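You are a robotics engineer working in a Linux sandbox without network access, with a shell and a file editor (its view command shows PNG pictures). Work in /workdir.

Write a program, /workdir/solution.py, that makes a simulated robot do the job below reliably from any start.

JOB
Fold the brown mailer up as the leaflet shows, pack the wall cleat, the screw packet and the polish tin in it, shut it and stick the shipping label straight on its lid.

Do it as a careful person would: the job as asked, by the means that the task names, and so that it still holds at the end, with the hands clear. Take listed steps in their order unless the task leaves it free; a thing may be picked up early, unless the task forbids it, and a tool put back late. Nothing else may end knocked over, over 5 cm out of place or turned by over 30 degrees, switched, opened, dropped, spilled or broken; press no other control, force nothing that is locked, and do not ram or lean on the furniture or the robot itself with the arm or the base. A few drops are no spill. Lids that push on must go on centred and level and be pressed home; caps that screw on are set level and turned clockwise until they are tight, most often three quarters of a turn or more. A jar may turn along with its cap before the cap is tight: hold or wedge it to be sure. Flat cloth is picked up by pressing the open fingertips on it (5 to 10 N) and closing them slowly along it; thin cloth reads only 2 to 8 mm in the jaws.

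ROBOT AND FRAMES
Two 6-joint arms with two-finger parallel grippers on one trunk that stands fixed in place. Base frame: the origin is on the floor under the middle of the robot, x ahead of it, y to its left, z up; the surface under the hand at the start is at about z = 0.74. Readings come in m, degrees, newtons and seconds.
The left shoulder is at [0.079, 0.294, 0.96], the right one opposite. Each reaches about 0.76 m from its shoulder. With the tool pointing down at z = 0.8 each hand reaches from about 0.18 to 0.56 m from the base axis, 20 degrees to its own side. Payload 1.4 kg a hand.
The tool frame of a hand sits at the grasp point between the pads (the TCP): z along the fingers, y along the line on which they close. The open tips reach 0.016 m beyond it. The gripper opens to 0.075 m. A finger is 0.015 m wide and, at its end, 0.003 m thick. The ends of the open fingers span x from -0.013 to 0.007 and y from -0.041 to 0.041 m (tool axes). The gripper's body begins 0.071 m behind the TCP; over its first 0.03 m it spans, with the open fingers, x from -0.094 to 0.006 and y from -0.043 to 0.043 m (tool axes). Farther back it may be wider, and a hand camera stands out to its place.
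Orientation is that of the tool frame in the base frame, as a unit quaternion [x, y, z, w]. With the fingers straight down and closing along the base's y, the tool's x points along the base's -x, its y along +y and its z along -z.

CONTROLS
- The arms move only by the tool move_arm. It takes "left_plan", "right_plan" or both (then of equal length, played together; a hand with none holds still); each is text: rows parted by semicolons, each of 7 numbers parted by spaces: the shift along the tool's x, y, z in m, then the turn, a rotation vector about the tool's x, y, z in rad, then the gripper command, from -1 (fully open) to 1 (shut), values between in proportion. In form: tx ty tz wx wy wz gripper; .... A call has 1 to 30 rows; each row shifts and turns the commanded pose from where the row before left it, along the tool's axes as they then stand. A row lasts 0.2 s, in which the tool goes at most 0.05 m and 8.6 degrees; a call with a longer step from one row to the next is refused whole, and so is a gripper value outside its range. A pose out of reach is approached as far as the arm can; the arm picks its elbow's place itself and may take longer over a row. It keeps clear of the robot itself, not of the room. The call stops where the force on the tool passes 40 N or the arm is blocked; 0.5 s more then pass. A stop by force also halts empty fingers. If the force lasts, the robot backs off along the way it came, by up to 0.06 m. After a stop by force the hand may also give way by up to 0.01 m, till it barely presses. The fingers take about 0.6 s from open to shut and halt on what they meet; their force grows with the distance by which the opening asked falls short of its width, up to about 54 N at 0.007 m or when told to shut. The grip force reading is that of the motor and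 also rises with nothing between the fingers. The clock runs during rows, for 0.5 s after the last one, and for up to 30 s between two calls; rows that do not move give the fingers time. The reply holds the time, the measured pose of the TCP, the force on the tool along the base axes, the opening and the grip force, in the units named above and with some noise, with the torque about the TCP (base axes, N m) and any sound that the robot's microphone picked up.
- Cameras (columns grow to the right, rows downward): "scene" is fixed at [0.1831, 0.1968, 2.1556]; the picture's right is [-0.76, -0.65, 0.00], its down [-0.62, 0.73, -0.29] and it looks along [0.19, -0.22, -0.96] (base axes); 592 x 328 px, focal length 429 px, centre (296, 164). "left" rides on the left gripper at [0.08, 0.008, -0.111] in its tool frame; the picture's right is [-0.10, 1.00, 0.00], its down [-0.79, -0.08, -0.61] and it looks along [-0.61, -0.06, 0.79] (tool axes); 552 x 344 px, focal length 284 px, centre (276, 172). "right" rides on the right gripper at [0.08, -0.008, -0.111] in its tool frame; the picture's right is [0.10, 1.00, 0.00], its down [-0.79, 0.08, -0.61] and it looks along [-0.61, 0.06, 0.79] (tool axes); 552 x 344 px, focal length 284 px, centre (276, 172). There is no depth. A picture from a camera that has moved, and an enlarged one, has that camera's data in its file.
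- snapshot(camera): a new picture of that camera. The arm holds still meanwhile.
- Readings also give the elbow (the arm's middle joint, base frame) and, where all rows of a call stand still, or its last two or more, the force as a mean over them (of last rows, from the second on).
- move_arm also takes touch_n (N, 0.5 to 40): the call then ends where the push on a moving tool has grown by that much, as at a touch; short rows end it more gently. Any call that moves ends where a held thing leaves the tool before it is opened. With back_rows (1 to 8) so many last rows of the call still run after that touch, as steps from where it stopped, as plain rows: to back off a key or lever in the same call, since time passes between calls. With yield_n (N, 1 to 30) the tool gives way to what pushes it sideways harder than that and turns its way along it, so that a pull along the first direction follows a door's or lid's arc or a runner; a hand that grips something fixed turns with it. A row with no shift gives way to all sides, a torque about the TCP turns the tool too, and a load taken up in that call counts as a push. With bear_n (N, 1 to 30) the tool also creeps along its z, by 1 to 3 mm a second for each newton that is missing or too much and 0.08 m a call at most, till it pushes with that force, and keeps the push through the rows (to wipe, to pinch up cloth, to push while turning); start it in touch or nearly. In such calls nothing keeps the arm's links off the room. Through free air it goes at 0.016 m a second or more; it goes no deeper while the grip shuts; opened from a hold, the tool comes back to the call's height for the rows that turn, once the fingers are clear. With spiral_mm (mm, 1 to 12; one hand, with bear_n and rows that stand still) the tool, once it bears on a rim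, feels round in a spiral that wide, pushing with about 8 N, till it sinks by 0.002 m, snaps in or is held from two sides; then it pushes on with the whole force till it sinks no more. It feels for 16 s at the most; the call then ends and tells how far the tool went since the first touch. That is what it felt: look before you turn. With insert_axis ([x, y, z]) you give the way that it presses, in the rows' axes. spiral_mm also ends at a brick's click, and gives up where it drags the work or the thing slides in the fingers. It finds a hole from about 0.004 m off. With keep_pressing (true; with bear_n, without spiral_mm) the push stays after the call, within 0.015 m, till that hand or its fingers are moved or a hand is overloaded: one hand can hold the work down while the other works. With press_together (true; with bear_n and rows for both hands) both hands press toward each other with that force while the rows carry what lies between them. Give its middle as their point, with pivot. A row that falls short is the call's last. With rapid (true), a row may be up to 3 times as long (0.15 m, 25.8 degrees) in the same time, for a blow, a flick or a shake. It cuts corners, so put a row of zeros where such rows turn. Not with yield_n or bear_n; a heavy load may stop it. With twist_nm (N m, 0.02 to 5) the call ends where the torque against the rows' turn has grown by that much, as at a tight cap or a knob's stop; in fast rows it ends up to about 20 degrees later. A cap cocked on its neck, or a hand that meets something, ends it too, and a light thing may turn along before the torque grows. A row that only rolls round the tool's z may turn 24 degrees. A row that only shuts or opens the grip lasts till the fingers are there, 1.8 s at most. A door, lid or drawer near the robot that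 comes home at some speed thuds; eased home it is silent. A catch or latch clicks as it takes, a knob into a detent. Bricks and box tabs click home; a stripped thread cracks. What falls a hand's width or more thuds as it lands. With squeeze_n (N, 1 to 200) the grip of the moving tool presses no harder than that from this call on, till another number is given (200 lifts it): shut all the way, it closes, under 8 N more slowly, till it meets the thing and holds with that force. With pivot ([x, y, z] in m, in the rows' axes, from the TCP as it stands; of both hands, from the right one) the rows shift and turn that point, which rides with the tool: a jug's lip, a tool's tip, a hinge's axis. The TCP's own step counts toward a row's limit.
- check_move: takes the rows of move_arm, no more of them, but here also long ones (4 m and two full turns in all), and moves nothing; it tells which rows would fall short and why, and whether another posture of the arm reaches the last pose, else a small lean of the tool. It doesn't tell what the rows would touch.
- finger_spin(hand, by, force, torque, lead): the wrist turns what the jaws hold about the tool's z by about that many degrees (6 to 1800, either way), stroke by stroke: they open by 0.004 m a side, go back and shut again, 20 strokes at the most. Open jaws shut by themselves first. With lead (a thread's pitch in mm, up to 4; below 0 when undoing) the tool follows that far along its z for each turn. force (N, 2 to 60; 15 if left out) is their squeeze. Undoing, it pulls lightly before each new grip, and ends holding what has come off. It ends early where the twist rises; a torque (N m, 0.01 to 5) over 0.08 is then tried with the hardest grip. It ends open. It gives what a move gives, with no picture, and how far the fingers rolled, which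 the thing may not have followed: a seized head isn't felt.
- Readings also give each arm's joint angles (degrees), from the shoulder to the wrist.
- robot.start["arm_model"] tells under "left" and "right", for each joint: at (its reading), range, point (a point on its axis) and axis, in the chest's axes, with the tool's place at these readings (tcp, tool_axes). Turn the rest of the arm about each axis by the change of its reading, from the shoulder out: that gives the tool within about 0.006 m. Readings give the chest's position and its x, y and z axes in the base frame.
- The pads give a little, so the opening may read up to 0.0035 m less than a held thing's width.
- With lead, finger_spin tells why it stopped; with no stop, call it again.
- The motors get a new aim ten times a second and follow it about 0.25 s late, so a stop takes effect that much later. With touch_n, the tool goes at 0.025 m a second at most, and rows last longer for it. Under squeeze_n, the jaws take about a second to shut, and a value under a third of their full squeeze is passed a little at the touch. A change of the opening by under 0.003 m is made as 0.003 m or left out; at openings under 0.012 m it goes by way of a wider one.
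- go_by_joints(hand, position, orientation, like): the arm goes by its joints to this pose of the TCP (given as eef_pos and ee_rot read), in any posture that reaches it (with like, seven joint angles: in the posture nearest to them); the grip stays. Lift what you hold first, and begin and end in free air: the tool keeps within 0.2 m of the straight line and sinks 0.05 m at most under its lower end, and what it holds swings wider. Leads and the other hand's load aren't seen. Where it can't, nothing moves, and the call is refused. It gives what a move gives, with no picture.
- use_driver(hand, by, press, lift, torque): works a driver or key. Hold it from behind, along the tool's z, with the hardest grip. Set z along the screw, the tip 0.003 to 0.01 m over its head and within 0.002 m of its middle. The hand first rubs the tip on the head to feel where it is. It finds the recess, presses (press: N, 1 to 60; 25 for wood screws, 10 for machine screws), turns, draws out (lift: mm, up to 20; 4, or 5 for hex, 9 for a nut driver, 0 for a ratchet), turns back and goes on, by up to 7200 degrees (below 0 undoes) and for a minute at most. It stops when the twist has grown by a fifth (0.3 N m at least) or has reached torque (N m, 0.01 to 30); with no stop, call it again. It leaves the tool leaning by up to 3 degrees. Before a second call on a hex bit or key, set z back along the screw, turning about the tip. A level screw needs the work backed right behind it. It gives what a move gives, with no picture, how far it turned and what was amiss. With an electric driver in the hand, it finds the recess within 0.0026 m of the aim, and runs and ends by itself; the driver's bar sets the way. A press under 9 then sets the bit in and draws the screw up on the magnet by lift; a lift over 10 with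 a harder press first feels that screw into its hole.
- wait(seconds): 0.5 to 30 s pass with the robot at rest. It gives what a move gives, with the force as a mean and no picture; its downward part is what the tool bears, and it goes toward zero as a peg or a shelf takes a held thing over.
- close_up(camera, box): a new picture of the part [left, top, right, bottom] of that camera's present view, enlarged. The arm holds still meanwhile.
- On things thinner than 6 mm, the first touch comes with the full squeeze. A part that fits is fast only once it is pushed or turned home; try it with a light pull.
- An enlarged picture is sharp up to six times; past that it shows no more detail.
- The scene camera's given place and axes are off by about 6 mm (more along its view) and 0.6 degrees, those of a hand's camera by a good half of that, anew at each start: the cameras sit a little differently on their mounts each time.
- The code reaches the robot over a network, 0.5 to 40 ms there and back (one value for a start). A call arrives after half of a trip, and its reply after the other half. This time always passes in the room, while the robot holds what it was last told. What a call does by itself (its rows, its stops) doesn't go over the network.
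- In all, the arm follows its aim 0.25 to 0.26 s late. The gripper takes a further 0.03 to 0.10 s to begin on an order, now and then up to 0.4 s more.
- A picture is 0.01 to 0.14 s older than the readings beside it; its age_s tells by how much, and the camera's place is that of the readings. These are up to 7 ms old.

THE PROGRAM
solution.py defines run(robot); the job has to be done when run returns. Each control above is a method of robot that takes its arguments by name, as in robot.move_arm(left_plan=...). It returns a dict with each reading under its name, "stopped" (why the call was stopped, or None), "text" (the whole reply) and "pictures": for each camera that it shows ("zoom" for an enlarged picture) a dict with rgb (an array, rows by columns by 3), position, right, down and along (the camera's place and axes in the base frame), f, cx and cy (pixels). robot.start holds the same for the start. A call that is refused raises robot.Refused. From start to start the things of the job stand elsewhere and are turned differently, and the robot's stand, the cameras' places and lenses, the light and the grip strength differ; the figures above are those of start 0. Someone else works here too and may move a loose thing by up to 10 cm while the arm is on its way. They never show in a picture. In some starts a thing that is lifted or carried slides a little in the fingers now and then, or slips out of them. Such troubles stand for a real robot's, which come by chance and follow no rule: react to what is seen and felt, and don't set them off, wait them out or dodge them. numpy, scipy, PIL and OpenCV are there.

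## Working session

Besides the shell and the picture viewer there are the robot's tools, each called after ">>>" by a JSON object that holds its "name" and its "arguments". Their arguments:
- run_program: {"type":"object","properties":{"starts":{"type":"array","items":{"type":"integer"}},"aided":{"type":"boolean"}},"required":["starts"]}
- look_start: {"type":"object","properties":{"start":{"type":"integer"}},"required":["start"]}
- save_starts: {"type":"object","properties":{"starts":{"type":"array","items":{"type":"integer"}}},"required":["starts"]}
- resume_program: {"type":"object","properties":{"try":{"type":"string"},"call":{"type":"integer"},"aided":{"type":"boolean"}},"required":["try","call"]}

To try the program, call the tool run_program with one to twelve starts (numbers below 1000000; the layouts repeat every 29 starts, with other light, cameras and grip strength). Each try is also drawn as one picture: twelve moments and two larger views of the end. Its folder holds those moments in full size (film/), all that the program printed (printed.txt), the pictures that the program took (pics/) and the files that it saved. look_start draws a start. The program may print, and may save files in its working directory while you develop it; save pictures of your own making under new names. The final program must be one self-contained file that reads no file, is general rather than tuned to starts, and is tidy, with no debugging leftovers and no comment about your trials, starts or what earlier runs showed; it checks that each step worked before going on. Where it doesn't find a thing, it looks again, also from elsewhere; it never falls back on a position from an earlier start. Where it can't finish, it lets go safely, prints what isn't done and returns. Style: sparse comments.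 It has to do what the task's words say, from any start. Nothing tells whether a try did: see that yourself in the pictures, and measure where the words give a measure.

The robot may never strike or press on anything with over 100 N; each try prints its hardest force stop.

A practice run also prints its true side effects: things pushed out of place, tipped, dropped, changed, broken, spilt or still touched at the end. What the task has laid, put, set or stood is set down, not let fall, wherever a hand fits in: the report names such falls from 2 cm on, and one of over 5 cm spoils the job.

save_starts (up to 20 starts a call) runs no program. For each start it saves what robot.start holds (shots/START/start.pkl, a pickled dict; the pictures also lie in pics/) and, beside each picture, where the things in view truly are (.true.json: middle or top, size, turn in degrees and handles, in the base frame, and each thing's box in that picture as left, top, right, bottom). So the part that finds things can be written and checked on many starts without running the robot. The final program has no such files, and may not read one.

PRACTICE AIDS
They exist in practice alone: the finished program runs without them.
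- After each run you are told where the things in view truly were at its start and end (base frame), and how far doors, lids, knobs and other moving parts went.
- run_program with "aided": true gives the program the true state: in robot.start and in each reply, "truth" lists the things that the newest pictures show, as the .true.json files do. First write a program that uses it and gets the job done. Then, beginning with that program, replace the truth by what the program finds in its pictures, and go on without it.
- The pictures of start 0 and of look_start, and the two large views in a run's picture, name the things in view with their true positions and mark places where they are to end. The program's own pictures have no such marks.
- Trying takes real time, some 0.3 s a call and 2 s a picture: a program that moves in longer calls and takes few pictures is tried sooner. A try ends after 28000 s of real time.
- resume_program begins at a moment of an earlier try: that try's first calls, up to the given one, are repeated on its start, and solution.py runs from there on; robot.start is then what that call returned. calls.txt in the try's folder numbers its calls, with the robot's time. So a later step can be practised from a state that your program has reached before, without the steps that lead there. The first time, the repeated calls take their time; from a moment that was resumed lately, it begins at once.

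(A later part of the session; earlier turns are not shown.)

```bash
cd /workdir && cat src/f_plan.py src/x_dev.py; cat tools/lib.py tools/show.sh tools/build.py
```

```text
# ---------------------------------------------------------------- laying out the work

PIVOT = vec(0, 60, 0) * MM  # the flat blank turns about this point in the least room
CARRY_LEANS = (0, 10, 20, 30)
LEANS = {'wall cleat': (8, 16, 24), 'screw packet': (0, 8, 16, 24), 'polish tin': (12, 18)}


class Ground:
    """A map of how far each place on the table is from some outlines."""

    STEP, LOW = 3 * MM, vec(0, -0.8)

    def __init__(self, outlines):
        free = np.ones((500, 340), np.uint8)
        for outline in outlines:
            cv2.fillPoly(free, [np.round((outline[:, :2] - self.LOW) / self.STEP).astype(np.int32)], 0)
        self.map = (cv2.distanceTransform(free, cv2.DIST_L2, 5) - cv2.distanceTransform(1 - free, cv2.DIST_L2, 5)) * self.STEP

    def room(self, points):
        """The least distance of a set of points, or of each of several sets."""
        cells = (points[..., :2] - self.LOW) / self.STEP
        return map_coordinates(self.map, [cells[..., 1], cells[..., 0]], order=1, mode='nearest').min(-1, initial=1)


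def footprint(name, place):
    corners = apply(place, item_outline(name))
    return np.concatenate([np.linspace(a, b, 1 + int(norm(b - a) / 0.012), endpoint=False)
                           for a, b in zip(corners, np.roll(corners, -1, 0))])


def others(bench, name):
    return [footprint(other, place) for other, place in bench.items.items() if other != name]


def lying(mailer):
    return [corners for corners in mailer.corners().values() if corners[:, 2].min() < TABLE + THICK]


class Stations:
    """Where the mailer lies for each stage of the job."""

    def __init__(self, bench):
        feeder = apply(bench.label, flat(np.vstack([FEEDER, rectangle(LABEL)])))[:, 1].max()
        x = max(0.365, bench.front + 0.06)
        y = min(max(0, feeder + 0.275), bench.left - 0.355)
        self.flat = on_table(min(x, bench.back - 0.345), y, -90)
        self.folding = on_table(x, y, -90)
        self.last_wall = on_table(x + 0.01, max(y + 0.06, feeder + 0.375), -90)
        self.packing = on_table(x + 0.005, max(y - 0.04, feeder + 0.2, -0.11), -70)
        self.shutting = on_table(0.378, max(0, feeder + 0.28), -90)


def blank_route(bench, start, goal):
    """Places along which the flat blank gets to its goal with the most room."""
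    a, b = apply(start, PIVOT), apply(goal, PIVOT)
    shortest = wrap(heading(goal) - heading(start))
    best = (-np.inf, None)
    for angle, x, y, early in itertools.product({shortest, shortest - 360 * np.sign(shortest)}, (0, 0.03, 0.06),
                                                (0, -0.02, 0.02), (0, 0.5, 1)):
        if abs(angle) > 250:
            continue
        via = b + vec(x, y, 0)
        first = np.sign(angle) * min(abs(angle), 50) * early
        stages = [(a, 0), (via, first), (via, angle), (b, angle)]
        route = [start]
        for (p, u), (q, v) in zip(stages, stages[1:]):
            count = int(np.ceil(max(norm(q - p) / 0.02, abs(v - u) / 6)))
            route += [tool(turn(EZ, u + t * (v - u)) @ start[:3, :3], p + t * (q - p), PIVOT)
                      for t in np.linspace(0, 1, count + 1)[1:]]
        rims = [apply(place, RIM[::3]) for place in route[1:] or route]
        room = min(min(bench.clearance(rim, 0), rim[:, 0].min() - 0.11, bench.left + 0.01 - rim[:, 1].max()) for rim in rims)
        score = 10 * min(room, 0.02) - 0.5 * np.vstack(rims)[:, 1].max() - 0.001 * len(route)
        if score > best[0]:
            best = (score, route)
    return best[1]


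def leaning(yaw, lean):
    """Hand axes with the fingers leaning toward a heading, closing level and across it."""
    return turn(EZ, yaw) @ turn(EY, -lean) @ DOWN


def grasp_room(rig, name, T, mailer, ground):
    """How much room the left hand has to come down round an item (mm)."""
    jaw = ITEMS[name][0] * MM + 0.02
    points = rig.arm['left'].spheres(T, jaw)[0]
    crowd = 20 + (ground.room(points[points[:, 2] < TABLE + THICK + 4 * MM]) - 4 * MM) / MM
    return min(rig.ease('left', T, mailer, jaw), rig.ease('left', shifted(T, EZ * 0.07), mailer), 4 * crowd - 60)


def best_grasp(rig, name, place, mailer, leans):
    """The roomiest pose in which the left hand takes an item, with its lean; or None."""
    ground = Ground(others(rig.bench, name) + lying(mailer))
    yaws = range(-105, 106, 15) if name == 'polish tin' else (heading(place) + 90, heading(place) - 90)
    options = [(tool(leaning(yaw, lean), place[:3, 3]), lean) for yaw in yaws for lean in leans]
    rooms = [min(grasp_room(rig, name, T, mailer, ground), 60) - 0.2 * lean for T, lean in options]
    return options[int(np.argmax(rooms))] if max(rooms) > 12 else None


def drag_path(rig, name, place, mailer):
    """The shortest way along which an item can slide to where the hand can take it: shifts, or None."""
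    bench, step, half = rig.bench, 0.01, 30
    shifts = grid((-half * step,) * 2, ((half + 0.5) * step,) * 2, step, 0)
    feet = footprint(name, place) + shifts[:, :, None]
    room = np.min([Ground(others(bench, name) + lying(mailer)).room(feet), bench.left - feet[..., 1].max(-1),
                   feet[..., 0].min(-1) - bench.front], 0)
    least = min(room[half, half] - 2 * MM, 0.01)
    queue, seen = [(0, [(half, half)])], set()
    while queue:
        cost, cells = heapq.heappop(queue)
        here = cells[-1]
        if here in seen:
            continue
        seen.add(here)
        shift = shifts[here]
        if norm(shift) > 0.03 and room[here] > 0.015 and here[0] % 2 == here[1] % 2 == 0 and all(
                best_grasp(rig, name, shifted(place, shift - unit(shift) * lag), mailer, CARRY_LEANS) for lag in (-0.005, 0.01)):
            return [shifts[cell] for cell in cells[:0:-2]][::-1]
        for move in itertools.product((-1, 0, 1), repeat=2):
            cell = (here[0] + move[0], here[1] + move[1])
            if cell not in seen and 0 <= min(cell) and max(cell) <= 2 * half and room[cell] > least:
                heapq.heappush(queue, (cost + norm(move) * (1 + 200 * max(0.025 - room[cell], 0)), cells + [cell]))
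    return None


class Staging:
    """Chooses how to get the items out of the blank's way, to places from where they can be packed."""

    def __init__(self, rig, mailer, box, route=(), stations=()):
        self.rig, self.mailer, self.box = rig, mailer, box
        self.swept, self.work = (Ground([corners for place in places for corners in lying(Mailer(place))])
                                 for places in (route, stations))

    def room(self, foot):
        return min(self.swept.room(foot) - 0.012, self.work.room(foot) - 0.026)

    def suits(self, name, place):
        return self.room(footprint(name, place)) > 0 and best_grasp(self.rig, name, place, self.box, LEANS[name])

    def spot(self, name, lean, before=np.inf):
        """The foremost free place along the table's left edge, or None."""
        bench = self.rig.bench
        ground, spots = Ground(others(bench, name) + lying(self.mailer)), []
        for x, y, yaw in itertools.product(np.arange(bench.front + 0.03, min(before, 0.62), 0.01),
                                           bench.left - np.arange(0.033, 0.3, 0.01), (0, -30, 30, -60)):
            place = on_table(x, y, yaw + 90)
            foot = footprint(name, place)
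            room = min(self.room(foot) - 0.005, ground.room(foot) - 0.014, bench.left - 0.005 - foot[:, 1].max(),
                       foot[:, 0].min() - bench.front - 0.003)
            if room > 0:
                spots.append((x - 0.5 * y + abs(yaw) / 1500 - 2 * min(room, 0.008), yaw, place))
        for _, yaw, place in sorted(spots, key=lambda spot: spot[0]):
            if (grasp_room(self.rig, name, tool(leaning(yaw, lean), place[:3, 3]), self.mailer, ground) > 20
                    and self.suits(name, place)):
                return place
        return None

    def next_move(self):
        """An item with its grasp and the place to carry it to, or with no grasp and the shifts to drag it by."""
        rig, items = self.rig, self.rig.bench.items
        names = sorted(items, key=lambda name: items[name][0, 3])
        amiss = [name for name in names if not self.suits(name, items[name])]
        grasps = {name: best_grasp(rig, name, items[name], self.mailer, CARRY_LEANS) for name in names}
        for name in sorted(names, key=lambda name: (name not in amiss, bool(grasps[name]))) * bool(amiss):
            if grasps[name]:
                goal = self.spot(name, grasps[name][1], np.inf if name in amiss else items[name][0, 3] - 0.025)
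            else:
                goal = drag_path(rig, name, items[name], self.mailer)
            if goal is not None:
                return name, grasps[name], goal
        return None

# ---- dev harness
import pickle, base64, traceback, builtins
np.set_printoptions(precision=1, suppress=True, linewidth=200)
LOGF = None; ROBOT = None
def print(*a, **k):
    builtins.print(*a, **k, **({'file': LOGF, 'flush': True} if LOGF else {}))
class Counter:
    def __init__(s, robot, n=0):
        global ROBOT, LOGF
        s._r = robot; s.n = n; s.start = robot.start; s.Refused = robot.Refused; s.truth = {}; s.views = []; ROBOT = s; LOGF = open('log.txt', 'w')
    def __getattr__(s, name):
        f = getattr(s._r, name)
        def g(**kw):
            s.n += 1
            r = f(**kw)
            for t in r.get('truth', []) or []:
                s.truth[t['name']] = t; t['call'] = s.n
            if r.get('heard'): print('  [%d] HEARD %s' % (s.n, r['heard']))
            if r.get('stopped'): print('  [%d] STOPPED %s' % (s.n, r['stopped']))
            return r
        return g
def plain(v):
    if isinstance(v, (Mailer, Stations, Bench)): return ('OBJ', type(v).__name__, vars(v))
    return v
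def unplain(v):
    return mk(globals()[v[1]], v[2]) if isinstance(v, tuple) and len(v) == 3 and isinstance(v[0], str) and v[0] == 'OBJ' else v
def save(name, rig, **more):
    r = rig.robot
    st = dict(aim=rig.aim, grip=rig.grip, reply={k: v for k, v in rig.reply.items() if k not in ('pictures', 'arm_model')}, arm={h: vars(a) for h, a in rig.arm.items()},
              scene={k: v for k, v in vars(rig.scene).items() if k in ('camera', 'f', 'centre', 'given', 'T', 'size')})
    st['extra'] = {k: plain(v) for k, v in vars(rig).items() if k not in ('robot', 'aim', 'grip', 'reply', 'arm', 'scene')}
    pickle.dump((r.n, st, {k: plain(v) for k, v in more.items()}), open('ck_%s.pkl' % name, 'wb'))
    print('CK', name, r.n, 't', rig.reply['time_s'])
def restore(robot):
    n, st, more = pickle.loads(base64.b64decode(STATE))
    rig = mk(Rig, dict(aim=st['aim'], grip=st['grip'], reply=st['reply'], arm={h: mk(Arm, a) for h, a in st['arm'].items()}, scene=mk(View, st['scene']), **{k: unplain(v) for k, v in st['extra'].items()}))
    rig.robot = Counter(robot, n) if robot else None
    return rig, {k: unplain(v) for k, v in more.items()}
def mk(c, d):
    o = c.__new__(c); vars(o).update(d); return o
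SHORT = lambda n: n.replace('brown mailer ', '').replace('left ', 'L').replace('right ', 'R').replace(' wall', '').replace('wall ', '').replace('lid wing', 'wing').replace(' flap', '').replace('back ear', 'be').replace('front ear', 'fe')
def fresh(k=1): return {n: t for n, t in ROBOT.truth.items() if t['call'] > ROBOT.n - k}
def truth_line(T):
    m = T.get('brown mailer')
    return '%s %s' % (m and '(%.0f %.0f %.0f %s)' % (m['centre'][0] * 1000, m['centre'][1] * 1000, m['yaw'], m['tilt']), ' '.join('%s=%.0f' % (SHORT(k), t['now']) for k, t in sorted(T.items()) if 'now' in t and abs(t['now']) > 2))
def tipat(rig, m, h, point=TIP):
    return apply(inv(m.place), apply(rig.where(h), point)) * 1000
def short(v):
    if isinstance(v, (float, np.floating)): return '%.2f' % v if abs(v) < 2 else '%.1f' % v
    if isinstance(v, tuple): return ' '.join(map(short, v))
    return str(v)
def dbg_note(*a): print('[%d]' % ROBOT.n, *map(short, a))
def dbg_travel(hand, room):
    if room < 20: dbg_note('tight travel', hand, room)
def dbg_seen(rig, m, share, free):
    dbg_note('seen', m.place[:2, 3] * 1000, heading(m.place), share, *['%s=%.0f' % (SHORT(k), m.angles[k]) for k in free], '|', truth_line(fresh()))
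def dbg_item(rig, name, place, fit):
    t = fresh(2).get(name)
    dbg_note(' ', name[-6:], fit, place is not None and (place[:2, 3] * 1000, round(heading(place))), '|', t and (vec(*t['centre']) * 1000, t['yaw']))
CAMS = ()
def dbg_label(rig, tag, frame):
    for c in CAMS: rig.look(c)
    t = fresh(len(CAMS)).get('shipping label')
    dbg_note(tag, apply(inv(frame), apply(rig.where('right'), TIP)) * 1000, rig.force('right'), rig.width('right') * 1000, t and (vec(*t['centre']) * 1000, t['yaw'], t['tilt']))
SHOW = None
def dbg(tag, side, cam=None):
    rig, h = side.rig, side.hand
    look = CAMS and (SHOW is None or tag.split()[0] in SHOW)
    if look:
        for c in CAMS: rig.look(h if c == 'hand' else c)
    dbg_note(' ', tag, h[0], tipat(rig, side.mailer, h) * (side.s, 1, 1), rig.force(h), 'w%.1f' % (rig.width(h) * 1000), truth_line(fresh(len(CAMS))) if look else '')
def dbl(tag, side, other, extra=None):
    rig = side.rig
    for c in CAMS: rig.look('right' if c == 'hand' else c)
    dbg_note(' ', tag, tipat(rig, side.mailer, 'right'), tipat(rig, side.mailer, 'left'), *[side.mailer.place[:3, :3].T @ extra[h] * 1000 for h in HANDS[::-1] if extra], truth_line(fresh(len(CAMS))) if CAMS else '')
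def dev_run(robot, last=99):
    if 'STATE' in globals():
        rig, st = restore(robot); first = st.pop('k'); job = mk(Job, dict(st, rig=rig))
    else:
        job, first = Job(Counter(robot)), 0
    for k, step in list(enumerate(STEPS))[first:last]:
        try: step(job)
        except Exception as e:
            print(traceback.format_exc()[-900:])
            builtins.print('FAILED', step.__name__, ROBOT.n, repr(e)[:200])
            for c in ('scene', 'left', 'right'): job.rig.look(c)
            print(truth_line(fresh(3)))
            return
        save(str(k + 1), job.rig, k=k + 1, **{n: v for n, v in vars(job).items() if n != 'rig'})
    builtins.print('DONE', ROBOT.n)
LOG=[]
_play=Rig.play
def _logged(self,tracks,**o):
    try: _play(self,tracks,**o)
    finally:
        LOG.append((self.robot.n,{h:self.aim[h].copy() for h in HANDS},{k:v for k,v in self.reply.items() if k not in('pictures','arm_model','truth')},o))
        pickle.dump(LOG,open('log.pkl','wb'))
Rig.play=_logged
import glob,pickle,json,sys,os
sys.path.insert(0,'/workdir/tools')
for _f in sorted(glob.glob('/workdir/src/[a-w]_*.py'))+['/workdir/src/x_dev.py']:
    exec(compile(open(_f).read(),_f,'exec'))
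from mont import mont
def shot(n): return pickle.load(open('/workdir/shots/%d/start.pkl'%n,'rb'))
def truth(n): return {t['name']:t for t in json.load(open(sorted(glob.glob('/workdir/shots/%d/pics/*scene*.true.json'%n))[0]))['things']}
def loadck(f):
    global STATE
    STATE=base64.b64encode(open(f,'rb').read()); return restore(None)
def loadpic(f):
    j=json.load(open(f.replace('.png','.json'))); j['rgb']=cv2.imread(f)[...,::-1].copy(); return j

# ---- offline collision model
def _seg(a,b,n): return np.linspace(np.array(a,float),np.array(b,float),n)
def _finger():
    P=[]
    for z in list(np.arange(16,-20,-4.0))+list(np.arange(-20,-65,-7.0)):
        xm=np.interp(-z,[-16,-8,0,12,24,35,42,49,54,64],[-6,-12,-22,-34,-46,-58,-68,-82,-94,-94]); t=np.interp(-z,[-16,55],[2.5,20])
        for x in np.linspace(xm,6,max(2,int((6-xm)/10)+1)):
            P+= [(x,0,z),(x,t,z)]
    return np.array(P)
FING=_finger()
BODY=np.array([(x,y,z) for x in np.linspace(-94,6,8) for y in np.linspace(-45,45,7) for z in (-64,-80,-95)]
  +[(-44+30*cosd(a),30*sind(a),z) for a in range(0,360,30) for z in (-105,-125,-145)]
  +[(80+a,b,-111+c) for a in (-15,15) for b in (-21,0,21) for c in (-15,15)]+[(x,y,-111) for x in range(-10,80,12) for y in (-6,6)],float)
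def hand_pts(T,w,fingers=True):
    F=[FING*(1,s,1)+(0,s*w*500,0) for s in (-1,1)]
    if fingers=='only': return apply(T,np.vstack(F)*MM)
    if not fingers: F=[f[f[:,2]<-20] for f in F]
    return apply(T,np.vstack(F+[BODY])*MM)
def arm_balls(arm,T):
    q,_=arm.inverse(arm.to_read(T)); _,(s,e,p,w),R4=arm.chain(q)
    C=np.vstack([_seg(e,p,7),_seg(p,w,3),w+R4[:,2]*0.04,w+R4[:,2]*0.075,w-R4[:,2]*0.02]); return C,np.r_[[0.035]*7,[0.038]*3,0.033,0.033,0.03]
def poly_dist(o,p):
    a,b=o,np.roll(o,-1,0); d=b-a
    t=np.clip(((p[:,None]-a)*d).sum(-1)/(d*d).sum(-1),0,1)
    return np.linalg.norm(p[:,None]-a-t[...,None]*d,axis=-1).min(1)*~inside(o,p)
def panel_gaps(m,P,r=0,names=None):
    fr=m.frames(); out={}
    for n in names or NAMES:
        q=apply(inv(fr[n]),P); out[n]=float((np.hypot(poly_dist(PANELS[n][3],q[:,:2]),q[:,2]-CARD/2)-CARD/2-r).min())*1000
    return out
def body_gap(P,r=0): return float((np.maximum(P[:,0]-0.162,P[:,2]-0.862)-r).min())*1000
def report(arm,T,w,m=None,skip=(),fingers=True):
    H=hand_pts(T,w,fingers); C,r=arm_balls(arm,T)
    o=dict(room=arm.room(arm.to_read(T)),table=min((hand_pts(T,w,False)[:,2]-TABLE).min(),(C[:,2]-r-TABLE).min())*1000,body=min(body_gap(H),body_gap(C[5:],r[5:])))
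    if m is not None:
        names=[n for n in NAMES if n not in skip]
        g=panel_gaps(m,H,names=names); g2=panel_gaps(m,C,r,names=names); g={k:min(g[k],g2[k]) for k in g}
        k=min(g,key=g.get); o[k]=g[k]
    return o
def fmt(o): return ' '.join('%s=%.0f'%kv for kv in o.items())
def arms_gap(arms,Ts,ws):
    S=[]
    for h in HANDS:
        H=hand_pts(Ts[h],ws[h]); C,r=arm_balls(arms[h],Ts[h]); S.append((np.vstack([H,C]),np.r_[np.zeros(len(H)),r]))
    from scipy.spatial.distance import cdist
    return float((cdist(S[0][0],S[1][0])-S[0][1][:,None]-S[1][1]).min())*1000
def draw(m,hands,eye,at,arms=None,f=700,size=(460,360),label=''):
    """hands: list of (hand,T,w); eye, at in mailer mm"""
    eye,at=m.at(*eye),m.at(*at); z=unit(at-eye); x=unit(np.cross(z,EZ if abs(z[2])<0.99 else m.way(0,1))); C=inv(pose(np.c_[x,np.cross(z,x),z],eye))
    im=np.full((size[1],size[0],3),(90,120,80),np.uint8); zb=np.full(im.shape[:2],0.0)
    U,V=np.meshgrid((np.arange(size[0])-size[0]/2)/f,(np.arange(size[1])-size[1]/2)/f)
    def face(P,col):
        q=apply(C,P); n=np.cross(q[1]-q[0],q[2]-q[0])
        for k in range(3,len(q)):
            if norm(n)<1e-9: n=np.cross(q[1]-q[0],q[k]-q[0])
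        if norm(n)<1e-12 or q[:,2].min()<0.02: return
        n=unit(n); px=np.round((q[:,:2]/q[:,2:]*f+np.array(size)/2)*16).astype(np.int32)
        mk=np.zeros(im.shape[:2],np.uint8); cv2.fillPoly(mk,[px],1,shift=4); cv2.polylines(mk,[px],True,2,shift=4)
        iz=(n[0]*U+n[1]*V+n[2])/(n@q[0]+1e-12); iz=np.clip(iz,1/q[:,2].max(),1/q[:,2].min()); ok=(mk>0)&(iz>zb-1e-4); zb[ok]=iz[ok]
        im[ok]=np.array(col)*(0.6+0.4*abs(n@unit((0.3,-0.5,-0.8)))); im[ok&(mk==2)]=np.array(col)*0.45
    def prism(T,A,B,col):
        A,B=apply(T,np.array(A,float)),apply(T,np.array(B,float)); face(A,col); face(B,col)
        for i in range(len(A)): face(np.array([A[i-1],A[i],B[i]]),col); face(np.array([A[i-1],B[i],B[i-1]]),col)
    def box(T,lo,hi,col): prism(T,*[[vec(x,y,z)*MM for x,y in ((lo[0],lo[1]),(hi[0],lo[1]),(hi[0],hi[1]),(lo[0],hi[1]))] for z in (lo[2],hi[2])],col)
    for n,T in m.frames().items():
        o=PANELS[n][3]
        for zz,col in ((0,(110,150,200)),(CARD,(130,190,235))): face(apply(T,np.c_[o,np.full(len(o),zz)]),col)
    for h,T,w in hands:
        col=(200,120,120) if h=='left' else (120,120,210)
        ol=[(6,16),(-6,16),(-22,0),(-58,-35),(-94,-54),(-94,-64),(6,-64)]
        for s in (-1,1): prism(T,[vec(x,s*w*500,z)*MM for x,z in ol],[vec(x,s*(w*500+2.5+(16-z)*17.5/71),z)*MM for x,z in ol],col)
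        box(T,(-94,-45,-95),(6,45,-64),col); box(T,(-70,-26,-190),(-18,26,-95),col); box(T,(66,-14,-125),(94,14,-97),(60,60,60)); box(T,(-18,-4,-115),(66,4,-107),(60,60,60))
    cv2.putText(im,label,(3,size[1]-5),cv2.FONT_HERSHEY_SIMPLEX,0.4,(255,255,255),1)
    return im
ARMS={h:Arm(h,shot(16)) for h in HANDS}

class Dry(Rig):
    """offline rig: prints least room and gaps per call"""
    def __init__(s,m=None,skip=(),quiet=False):
        s.arm={h:Arm(h,shot(16)) for h in HANDS}; s.aim={h:parked(h) for h in HANDS}; s.grip=dict.fromkeys(HANDS,-1.0); s.m=m; s.skip=skip; s.n=0; s.worst={}; s.quiet=quiet; s.shots=[]; s.bench=None
    def read(s,h): return s.aim[h]
    def force(s,h): return vec(0,0,18)
    def width(s,h): return (1-s.grip[h])/2*JAW
    def play(s,tracks,**o):
        W={}
        for k in range(max(map(len,tracks.values()))):
            ws={h:s.width(h) for h in HANDS}
            for h,t in tracks.items():
                s.aim[h]=t[k][0]; ws[h]=(1-t[k][1])/2*JAW
            r={}
            for h in tracks:
                r.update({h[0]+':'+a:b for a,b in report(s.arm[h],s.aim[h],ws[h],s.m,s.skip,fingers=False).items()})
            r['arms']=arms_gap(s.arm,s.aim,ws)
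            for a,b in r.items(): W[a]=min(W.get(a,1e9),b); s.worst[a]=min(s.worst.get(a,1e9),b)
        s.n+=1; s.shots.append([(h,s.aim[h].copy(),s.width(h)) for h in HANDS])
        bad={a:b for a,b in W.items() if b<(8 if 'room' in a else 20)}
        if bad and not s.quiet: print(' ',s.n,fmt(bad))
def dbg(*a,**k): pass
def dbl(*a,**k): pass
Dry.pause=lambda s,t:None
Dry.where=lambda s,h:s.goal(h)
def layout(n):
    s=shot(n); t=truth(n); p=s['pictures']['scene']; b=Bench([View(p,balance(p['rgb']))])
    for k in [n]+[k for k in map(int,os.listdir('/workdir/shots')) if k%29==n%29]:
        l=truth(k).get('shipping label')
        if l: break
    b.label=pose(turn(EZ,l['yaw']),l['centre']); m=t['brown mailer']
    b.items={k:on_table(*t[k]['centre'][:2],t[k]['yaw']+90*(t[k]['size'][0]>t[k]['size'][1])) for k in ITEMS if k in t}
    return b,Mailer(on_table(*m['centre'][:2],m['yaw'])),b.items
def dbg_note(*a,**k): pass
dbg_travel=dbg_seen=dbg_item=dbg_label=dbg_note
#!/bin/bash
# show.sh run [grep pattern]
grep -v '^ *File\|^    \|\^^\|sight \|^Traceback' runs/$1*/log.txt | grep -E "${2:-.}" | cut -c1-${3:-210}
import sys,glob,base64,os
os.chdir('/workdir')
src=''.join(open(f).read() for f in sorted(glob.glob('src/[a-w]_*.py')))+open('src/x_dev.py').read()
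if len(sys.argv)>2:
    b=open(sys.argv[2],'rb').read(); src+='STATE=%r\n'%base64.b64encode(b).decode()
    import pickletools
    for op,arg,_ in pickletools.genops(b):
        if op.name.startswith('BININT'): print('resume call',arg); break
src+=open(sys.argv[1]).read()
compile(src,'solution.py','exec'); open('solution.py','w').write(src)
```

```bash
cd /workdir && cat src/g_fold.py src/i_shut.py
```

```text
# ---------------------------------------------------------------- folding

SETTING = 9  # seconds that a crease is held for it to keep most of its fold


class Side:
    """One hand's view of the mailer, in mm: u points from the middle to the hand's side, y to the lid, z up."""

    def __init__(self, rig, mailer, hand):
        self.rig, self.mailer, self.hand, self.s = rig, mailer, hand, -SIDE[hand]

    def at(self, u, y, z, panel='floor'):
        return self.mailer.at(self.s * u, y, z, panel)

    def facing(self, inward=0, away=0, yaw=0):
        """Hand axes: the fingers point inward and away by these angles; at yaw 0 they close along u."""
        R = turn(EY, self.s * inward) @ turn(EX, away) @ turn(EZ, self.s * yaw) @ axes(-EZ, -EY)
        return self.mailer.place[:3, :3] @ R

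    def tip(self, R, u, y, z, out=0):
        """The pose with the fingertips' middle, or the point out mm toward the outer finger, at a place."""
        return tool(R, self.at(u, y, z), TIP + EY * SIDE[self.hand] * out * MM)

    def go(self, *path, **options):
        self.rig.go(self.hand, *path, **options)


def hold_down(side, R, u, y, z=2, force=16):
    rig, hand = side.rig, side.hand
    side.go((side.tip(R, u, y + 12, 105 + z), 0), side.tip(R, u, y + 8, 40 + z), rest=1)
    T = side.tip(R, u, y, z)
    side.go(side.tip(R, u, y, 12 + z), T, step=0.012, rest=1)
    asked = force - 5
    for _ in range(3):
        side.go(rig.arm[hand].pushing(T, -EZ * asked), step=0.004, rest=2)
        missing = force + 2 - rig.force(hand)[2]
        if abs(missing) < 3:
            break
        asked += 0.7 * missing
    dbg('held', side)


class Flap:
    """A panel that lies flat, worked by one hand's outer finger. r is measured outward from its hinge."""

    def __init__(self, side, hinge, out, length, away=0):
        self.side, self.hinge, self.out, self.length, self.away = side, vec(*hinge), vec(*out), length, away

    def finger(self, r, z, lean, jaw, push=(0, 0)):
        side = self.side
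        if self.out[0]:
            R, offset = side.facing(lean, self.away), jaw / 2
        else:
            R, offset = side.facing(10, lean, 88), -jaw / 2
        T = side.tip(R, *(self.hinge + r * self.out), z, offset)
        force = side.mailer.way(*(-push[0] * self.out * (side.s, 1)), push[1])
        return side.rig.arm[side.hand].pushing(T, force), jaw * MM

    def catch(self):
        """Lifts the free edge with the finger's pad, far enough for it to stay off the table."""
        side, rig, L = self.side, self.side.rig, self.length
        side.go(self.finger(L + 7, 40, 12, 60), rest=1)
        low = -8 + self.away / 6
        side.go(self.finger(L + 7, 4, 12, 60), self.finger(L + 7, low, 12, 60), step=0.012, rest=1)
        dbg('down', side)
        side.go(self.finger(L, low, 12, 60, (8, 0)), step=0.01)
        side.go(self.finger(L, low + 12, 12, 60, (8, 0)), step=0.001)
        dbg('edge', side)
        side.go(*[self.finger(L * cosd(a), L * sind(a) - 4, 12, np.interp(a, (30, 60), (60, 36)),
                              (np.interp(a, (10, 50), (8, 4)), 0)) for a in range(10, 71, 10)], step=0.006)
        dbg('lifted', side)
        side.go(self.finger(L - 5, L - 5, 12, 50), self.finger(L + 12, 45, 12, 60), self.finger(L + 8, 4, 12, 60),
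                step=0.015, rest=1)
        dbg('out', side)

    def sweep(self, start, end, grasp=15):
        """Carries the lifted edge on round the hinge."""
        path = []
        for a in np.linspace(start, end, 13):
            lean, jaw = np.interp(a, (20, 80), (12, 36)), np.interp(a, (30, 70), (60, 34))
            slope = max(a, 90 - lean)
            r, z = self.length * vec(cosd(a), sind(a)) - grasp * vec(cosd(slope), sind(slope))
            down = max(a - 80, 0)
            path.append(self.finger(r, max(z, 4), lean, jaw, 4 * vec(cosd(down), -sind(down))))
        self.side.go(*path, step=0.008, rest=1)
        dbg('swept', self.side)

    def flatten(self):
        r = 22 - self.length
        self.side.go(self.finger(r, 16, 36, 34, (1, -5)), self.finger(r, 9, 36, 34, (0, -12)), step=0.008, rest=2)
        dbg('flat', self.side)
        self.side.go(self.finger(r + 3, 22, 36, 34))

    def leave(self):
        r = 22 - self.length
        self.side.go(self.finger(r + 20, 55, 36, 34), self.finger(r + 55, 90, 25, 34), step=0.02)
        dbg('free', self.side)


def lift_off(side):
    """Takes a holding finger off the floor, away from the front wall."""
    T = side.rig.where(side.hand)
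    side.go(*[shifted(T, side.mailer.way(0, y, z) * MM) for y, z in ((0, 10), (12, 20), (14, 60), (10, 110))],
            step=0.015)
    side.go(parked(side.hand))


def withdraw(rig, *hands):
    rig.move({hand: [shifted(rig.goal(hand), EZ * 0.07), parked(hand)] for hand in hands})


def crease_back_ear(rig, mailer, hand):
    side, other = Side(rig, mailer, hand), Side(rig, mailer, OTHER[hand])
    hold_down(other, other.facing(8, 5), 42, 96)
    ear = Flap(side, (100.4, 96), (1, 0), 61)
    ear.catch()
    ear.sweep(20, 140)
    ear.flatten()
    ear.leave()
    withdraw(rig, *HANDS)


def on_ear(side, wall, pitch, spot, dz=0):
    """The pose that holds the standing back ear at a spot (mm along the wall, mm off it)."""
    y, z = turn(EZ, wall)[:2, :2] @ spot
    return side.tip(side.facing(0, pitch), 100, 65.6 + y, 1.5 + z + dz)


def pinch_ear(side, wall, spot, pitch=0):
    side.go((on_ear(side, wall, pitch, spot, 55), 0.035), rest=1)
    side.go(on_ear(side, wall, pitch, spot), step=0.02, rest=1)
    side.go((on_ear(side, wall, pitch, spot), 0), rest=4)


def swing_back_wall(side, taken, start, end, spot):
    side.go(*[on_ear(side, a, a - taken, spot, -2.5 * min(1, (a - taken) / 20))
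              for a in np.linspace(start, end, 7)[1:]], step=0.008, rest=1)


def let_go(side, jaw=0.025, back=0.07):
    T = side.rig.goal(side.hand)
    side.go((T, jaw), rest=2)
    side.go(shifted(T, -T[:3, 2] * back), step=0.025)


def slide(rig, mailer, place, *hands):
    shift = place @ inv(mailer.place)
    rig.move({hand: [shift @ rig.goal(hand)] for hand in hands}, step=0.012, swing=3, rest=1)
    mailer.place = place


def crease_back_wall(rig, mailer, place):
    """Also draws the blank to a place while both hands hold it."""
    right, left = Side(rig, mailer, 'right'), Side(rig, mailer, 'left')
    pinch_ear(right, 0, (11, 40))
    swing_back_wall(right, 0, 0, 48, (11, 40))
    pinch_ear(left, 48, (30, 38))
    slide(rig, mailer, place, *HANDS)
    let_go(right)
    right.go(parked('right'))
    swing_back_wall(left, 48, 48, 94, (30, 38))
    rig.pause(SETTING)
    dbg('94', left)
    swing_back_wall(left, 48, 94, 50, (30, 38))
    let_go(left)
    left.go(parked('left'))


def crease_front_wall(rig, mailer):
    side, other = Side(rig, mailer, 'right'), Side(rig, mailer, 'left')
    hold_down(other, other.facing(14, -10, 78), 35, 38, force=21)
    wall = Flap(side, (28, -65.6), (0, -1), 68.7)
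    wall.catch()
    wall.sweep(20, 147)
    rig.pause(SETTING)
    dbg('set', side)
    wall.leave()
    withdraw(rig, *HANDS)


def crease_front_ear(rig, mailer, hand):
    side, other = Side(rig, mailer, hand), Side(rig, mailer, OTHER[hand])
    hold_down(other, other.facing(4, 2), 50, -55)
    frame = mailer.folded({'front': 89}).frames()['front']
    R = frame[:3, :3] @ turn(EZ, side.s * 20) @ axes(EY, side.s * EX)

    def jaws(u, far, near, y=-103, push=(0, 0)):
        T = tool(R, apply(frame, vec(side.s * u, y, (far + near) / 2) * MM))
        return rig.arm[hand].pushing(T, frame[:3, :3] @ vec(side.s * push[0], 0, push[1])), (far - near) * MM

    side.go(jaws(150, -22, -42, -150), rest=1)
    side.go(jaws(150, -22, -42), step=0.02, rest=1)
    dbg('behind', side)
    side.go(jaws(151, 12, -20, push=(0, 2)), jaws(139, 28, -18, push=(-1.5, 1)), jaws(120, 38, -14, push=(-2.5, 0)), step=0.008, rest=1)
    dbg('90', side)
    side.go(jaws(102, 42, -5, push=(-2.5, 0)), jaws(88, 38, 0, push=(-2, 0)), jaws(80, 28, 0, push=(-1.5, 0)), jaws(72, 20, 0), step=0.008, rest=1)
    dbg('150', side)
    side.go(jaws(72, 4, 4), rest=5, squeeze_n=18)
    dbg('shut', side)
    side.go(jaws(72, 22, 0), rest=1, squeeze_n=200)
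    dbg('open', side)
    side.go(jaws(76, 34, 0, -120), jaws(84, 36, -2, -145), jaws(100, 40, -10, -165), step=0.012)
    dbg('free', side)
    side.go(parked(hand))
    lift_off(other)


def roll_side_wall(rig, mailer, hand):
    side, other = Side(rig, mailer, hand), Side(rig, mailer, OTHER[hand])
    level = rig.goal(other.hand)

    def far(u, z, lean, away, jaw=0, push=(0, 0)):
        T = side.tip(side.facing(lean, away), u, -8, z, -jaw / 2)
        return rig.arm[hand].pushing(T, mailer.way(side.s * push[0], 0, push[1])), jaw * MM

    def spot(outer, inner, d=50):
        half = (outer + inner) / 2
        return (vec(103.3, 1.5) + 69.1 * vec(cosd(outer), sind(outer)) + 6.7 * vec(cosd(half), sind(half))
                + d * vec(cosd(inner), sind(inner)) + 4 * vec(sind(inner), -cosd(inner)))

    side.go(far(262, 90, 32, 10))
    side.go(far(262, 10, 32, 10), step=0.02)
    other.go(about(other.at(103, 0, 0), mailer.way(0, other.s), 7) @ level, swing=2, rest=1)
    dbg('tilted', side)
    side.go(far(232, 10, 32, 10), step=0.01, rest=1)
    dbg('under', side)
    other.go(level, swing=2, rest=1)

    def rolled(outer, inner, d, lean, away, jaw, force=2):
        return far(*spot(outer, inner, d), lean, away, jaw, force * vec(-sind(inner), min(cosd(inner), 0)))

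    side.go(far(218, 28, 32, 12, push=(-1, 0)), rolled(35, 60, 48, 32, 16, 20), rolled(55, 80, 42, 32, 20, 40),
            rolled(75, 102, 38, 28, 25, 60), rolled(92, 125, 38, 22, 27, 72), step=0.008, rest=1)
    dbg('90', side)
    side.go(rolled(92, 150, 38, 16, 27, 72, 3), rolled(92, 170, 38, 13, 27, 72, 3), step=0.008, rest=1)
    dbg('168', side)
    side.go(rolled(90, 190, 38, 10, 27, 66, 4), rolled(90, 210, 42, 5, 27, 58, 4), rolled(90, 228, 50, 0, 27, 52, 4),
            step=0.008, rest=1)
    dbg('228', side)
    side.go(far(75, 26, 0, 27, 42), far(88, 24, 0, 27, 22), step=0.008, rest=1)
    dbg('250', side)
    side.go(far(100, 23, 0, 27, 0), rest=5)
    dbg('shut', side)
    side.go(far(100, 23, 0, 27, 0), rest=1, squeeze_n=12)
    side.go(far(100, 12, 0, 27, 0), step=0.002, rest=1)
    dbg('drag', side)
    side.go(shifted(rig.where(hand), EZ * MM), rest=2, squeeze_n=200)
    dbg('hold', side)


def astride(side, panel, u, y, far, near, lean, push=(0, 0)):
    """Pose and jaw width for fingers that lie along a standing panel, far and near mm inside of its outer face."""
    frame = side.mailer.frames()[panel]
    down = 1 if panel == 'front' else -1
    R = frame[:3, :3] @ turn(EZ, side.s * down * lean) @ axes(down * EY, side.s * EX)
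    T = tool(R, apply(frame, vec(side.s * u, y, (far + near) / 2) * MM))
    return side.rig.arm[side.hand].pushing(T, frame[:3, :3] @ vec(side.s * push[0], 0, push[1])), (far - near) * MM


def crease_wing(rig, mailer, hand):
    side, other = Side(rig, mailer, hand), Side(rig, mailer, OTHER[hand])
    other.go(astride(other, 'lid', 120, 335, 24, -21, 50))
    other.go(astride(other, 'lid', 55, 280, 24, -21, 50), step=0.02, rest=1)
    other.go(astride(other, 'lid', 55, 280, 1.5, 1.5, 50), rest=4)
    dbg('held', other)

    def jaws(u, far, near, y=205, push=(0, 0)):
        return astride(side, 'lid', u, y, far, near, 60, push)

    side.go(jaws(190, -15, -35, 240))
    side.go(jaws(140, -15, -35), step=0.02, rest=1)
    dbg('behind', side)
    side.go(jaws(141, 12, -20, push=(0, 2)), jaws(131, 28, -18, push=(-1.5, 1)), jaws(112, 38, -14, push=(-2.5, 0)), step=0.008, rest=1)
    dbg('90', side)
    side.go(jaws(94, 42, -6, push=(-3, 0)), jaws(80, 38, -2, push=(-2.5, 0)), jaws(72, 28, -2, push=(-1.5, 0)), jaws(62, 20, -2), step=0.008, rest=1)
    dbg('150', side)
    side.go(jaws(62, 4, 4), rest=8, squeeze_n=25)
    dbg('shut', side)
    side.go(jaws(62, 24, -4), rest=1, squeeze_n=200)
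    side.go(jaws(80, 42, -6), jaws(105, 48, -8, 215), jaws(160, 48, -8, 245), step=0.012)
    dbg('free', side)
    side.go(parked(hand))
    let_go(other, 0.04, 0.085)
    other.go(parked(other.hand))


def grip_wall(side):
    R = side.facing(0, 27)
    side.go((side.tip(R, 100, -40, 110), 0.04))
    side.go(side.tip(R, 100, -8, 35), step=0.02, rest=1)
    side.go((side.tip(R, 100, -8, 35), 0), rest=4)


# ---------------------------------------------------------------- shutting

def grip_front(side):
    R = side.facing(40, 0, 88)
    side.go((side.tip(R, 130, -75, 130), 0.04), side.tip(R, 85, -66, 95))
    side.go(side.tip(R, 50, -65.6, 45), step=0.02, rest=1)
    side.go((side.tip(R, 50, -65.6, 45), 0), rest=4)


def crease_tuck(rig, mailer):
    """Holds the tuck and swings the lid back under it, which folds it further than the wrist could."""
    side, other = Side(rig, mailer, 'right'), Side(rig, mailer, 'left')
    grip_front(other)
    anchor = rig.goal('left')

    def pinch(lid, tuck, u=12, y=287, jaw=0):
        bent = Side(rig, mailer.folded({'lid': lid, 'tuck': tuck}), 'right')
        return astride(bent, 'tuck', u, y, 1.5 + jaw / 2, 1.5 - jaw / 2, 35)

    def bend(*stages):
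        pushes = [mailer.way(0, cosd(lid), sind(lid)) * force for lid, _, force in stages]
        rig.move({'right': [rig.arm['right'].pushing(pinch(*stage[:2])[0], push) for stage, push in zip(stages, pushes)],
                  'left': [rig.arm['left'].pushing(anchor, -push) for push in pushes]}, step=0.01, swing=5, rest=1)
        dbl(stages[-1], side, other)

    side.go(pinch(0, 0, 55, 342, 45))
    side.go(pinch(0, 0, jaw=45), step=0.02, rest=1)
    side.go(pinch(0, 0), rest=4)
    bend((-5, 25, 0), (-12, 55, 1.5), (-22, 85, 2.5))
    bend((-35, 105, 3), (-45, 125, 3.5))
    bend((-52, 135, 4), (-57, 140, 4))
    rig.pause(SETTING)
    bend((-45, 127, 2), (-30, 110, 1), (-15, 95, 0), (-3, 84, -0.5))
    rig.pause(4)
    side.go(pinch(-3, 84, jaw=22), rest=2)
    side.go(pinch(-3, 84, 55, 342, 22), step=0.02)
    let_go(other, 0.035, 0.07)
    rig.move({hand: [parked(hand)] for hand in HANDS})


def shut_lid(rig, mailer):
    """The left hand brings the lid down from behind; the right one blocks the box, then keeps the tuck in."""
    left, right = Side(rig, mailer, 'left'), Side(rig, mailer, 'right')
    extra = {hand: np.zeros(3) for hand in HANDS}
    held = {}

    def on_lid(lid, force, r=88):
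        R = left.facing(np.interp(lid, (-20, 50), (32, 36)), np.interp(lid, (-20, 50), (8, -8)), 88)
        T = tool(R, mailer.folded({'lid': lid}).at(-10, 134.5 + r, -3, 'lid'))
        return T, mailer.way(0, -cosd(lid), -sind(lid)) * force

    def in_front(y, z, force=0, u=0):
        return right.tip(right.facing(3, 44, 88), u, y, z), mailer.way(0, force)

    def follow(**paths):
        """Plays the paths, then makes up for what the soft wrists give."""
        for _ in range(3):
            rig.move({hand: [shifted(rig.arm[hand].pushing(*stage), extra[hand]) for stage in path]
                      for hand, path in paths.items()}, step=0.008, rest=2)
            held.update({hand: path[-1] for hand, path in paths.items()})
            off = {hand: apply(T, TIP) - apply(rig.where(hand), TIP) for hand, (T, _) in held.items()}
            if max(map(norm, off.values())) < 4 * MM:
                break
            for hand in held:
                extra[hand] += 0.8 * off[hand]
            paths = {hand: [stage] for hand, stage in held.items()}
        dbl('', right, left, extra)

    start = on_lid(-40, 0, 100)[0]
    rig.move({'left': [(shifted(start, mailer.way(-140, -20, 40) * MM), 0), shifted(start, EZ * 0.02), start],
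              'right': [(in_front(-90, 130, u=160)[0], 0), in_front(-88, 90)[0], in_front(-77, 50, u=-8)[0]]}, rest=1)
    follow(left=[on_lid(-20, 0, 105), on_lid(0, 1, 105), on_lid(20, 1.5, 100), on_lid(35, 2, 94), on_lid(52, 2.5)],
           right=[in_front(-70, 47, 0, -8), in_front(-70, 47, 0.5, -8), in_front(-70, 47, 1.5, -8)])
    rig.pause(5)
    follow(right=[in_front(-80, 58), in_front(-95, 85), in_front(-95, 120), in_front(-72, 158)])
    follow(right=[in_front(-60, 135), in_front(-48, 112, 3)])
    follow(left=[on_lid(63, 3)], right=[in_front(-54, 92, 3)])
    follow(left=[on_lid(76, 3)], right=[in_front(-62, 85, 1.5)])
    right.go(in_front(-85, 105, u=45)[0], step=0.012)
    left.go(*[shifted(rig.arm['left'].pushing(*on_lid(*stage)), extra['left']) for stage in ((83, 4), (92, 8))], step=0.006)
    withdraw(rig, 'right')
    rig.pause(SETTING)
    dbl('', right, left, extra)
    withdraw(rig, 'left')
```

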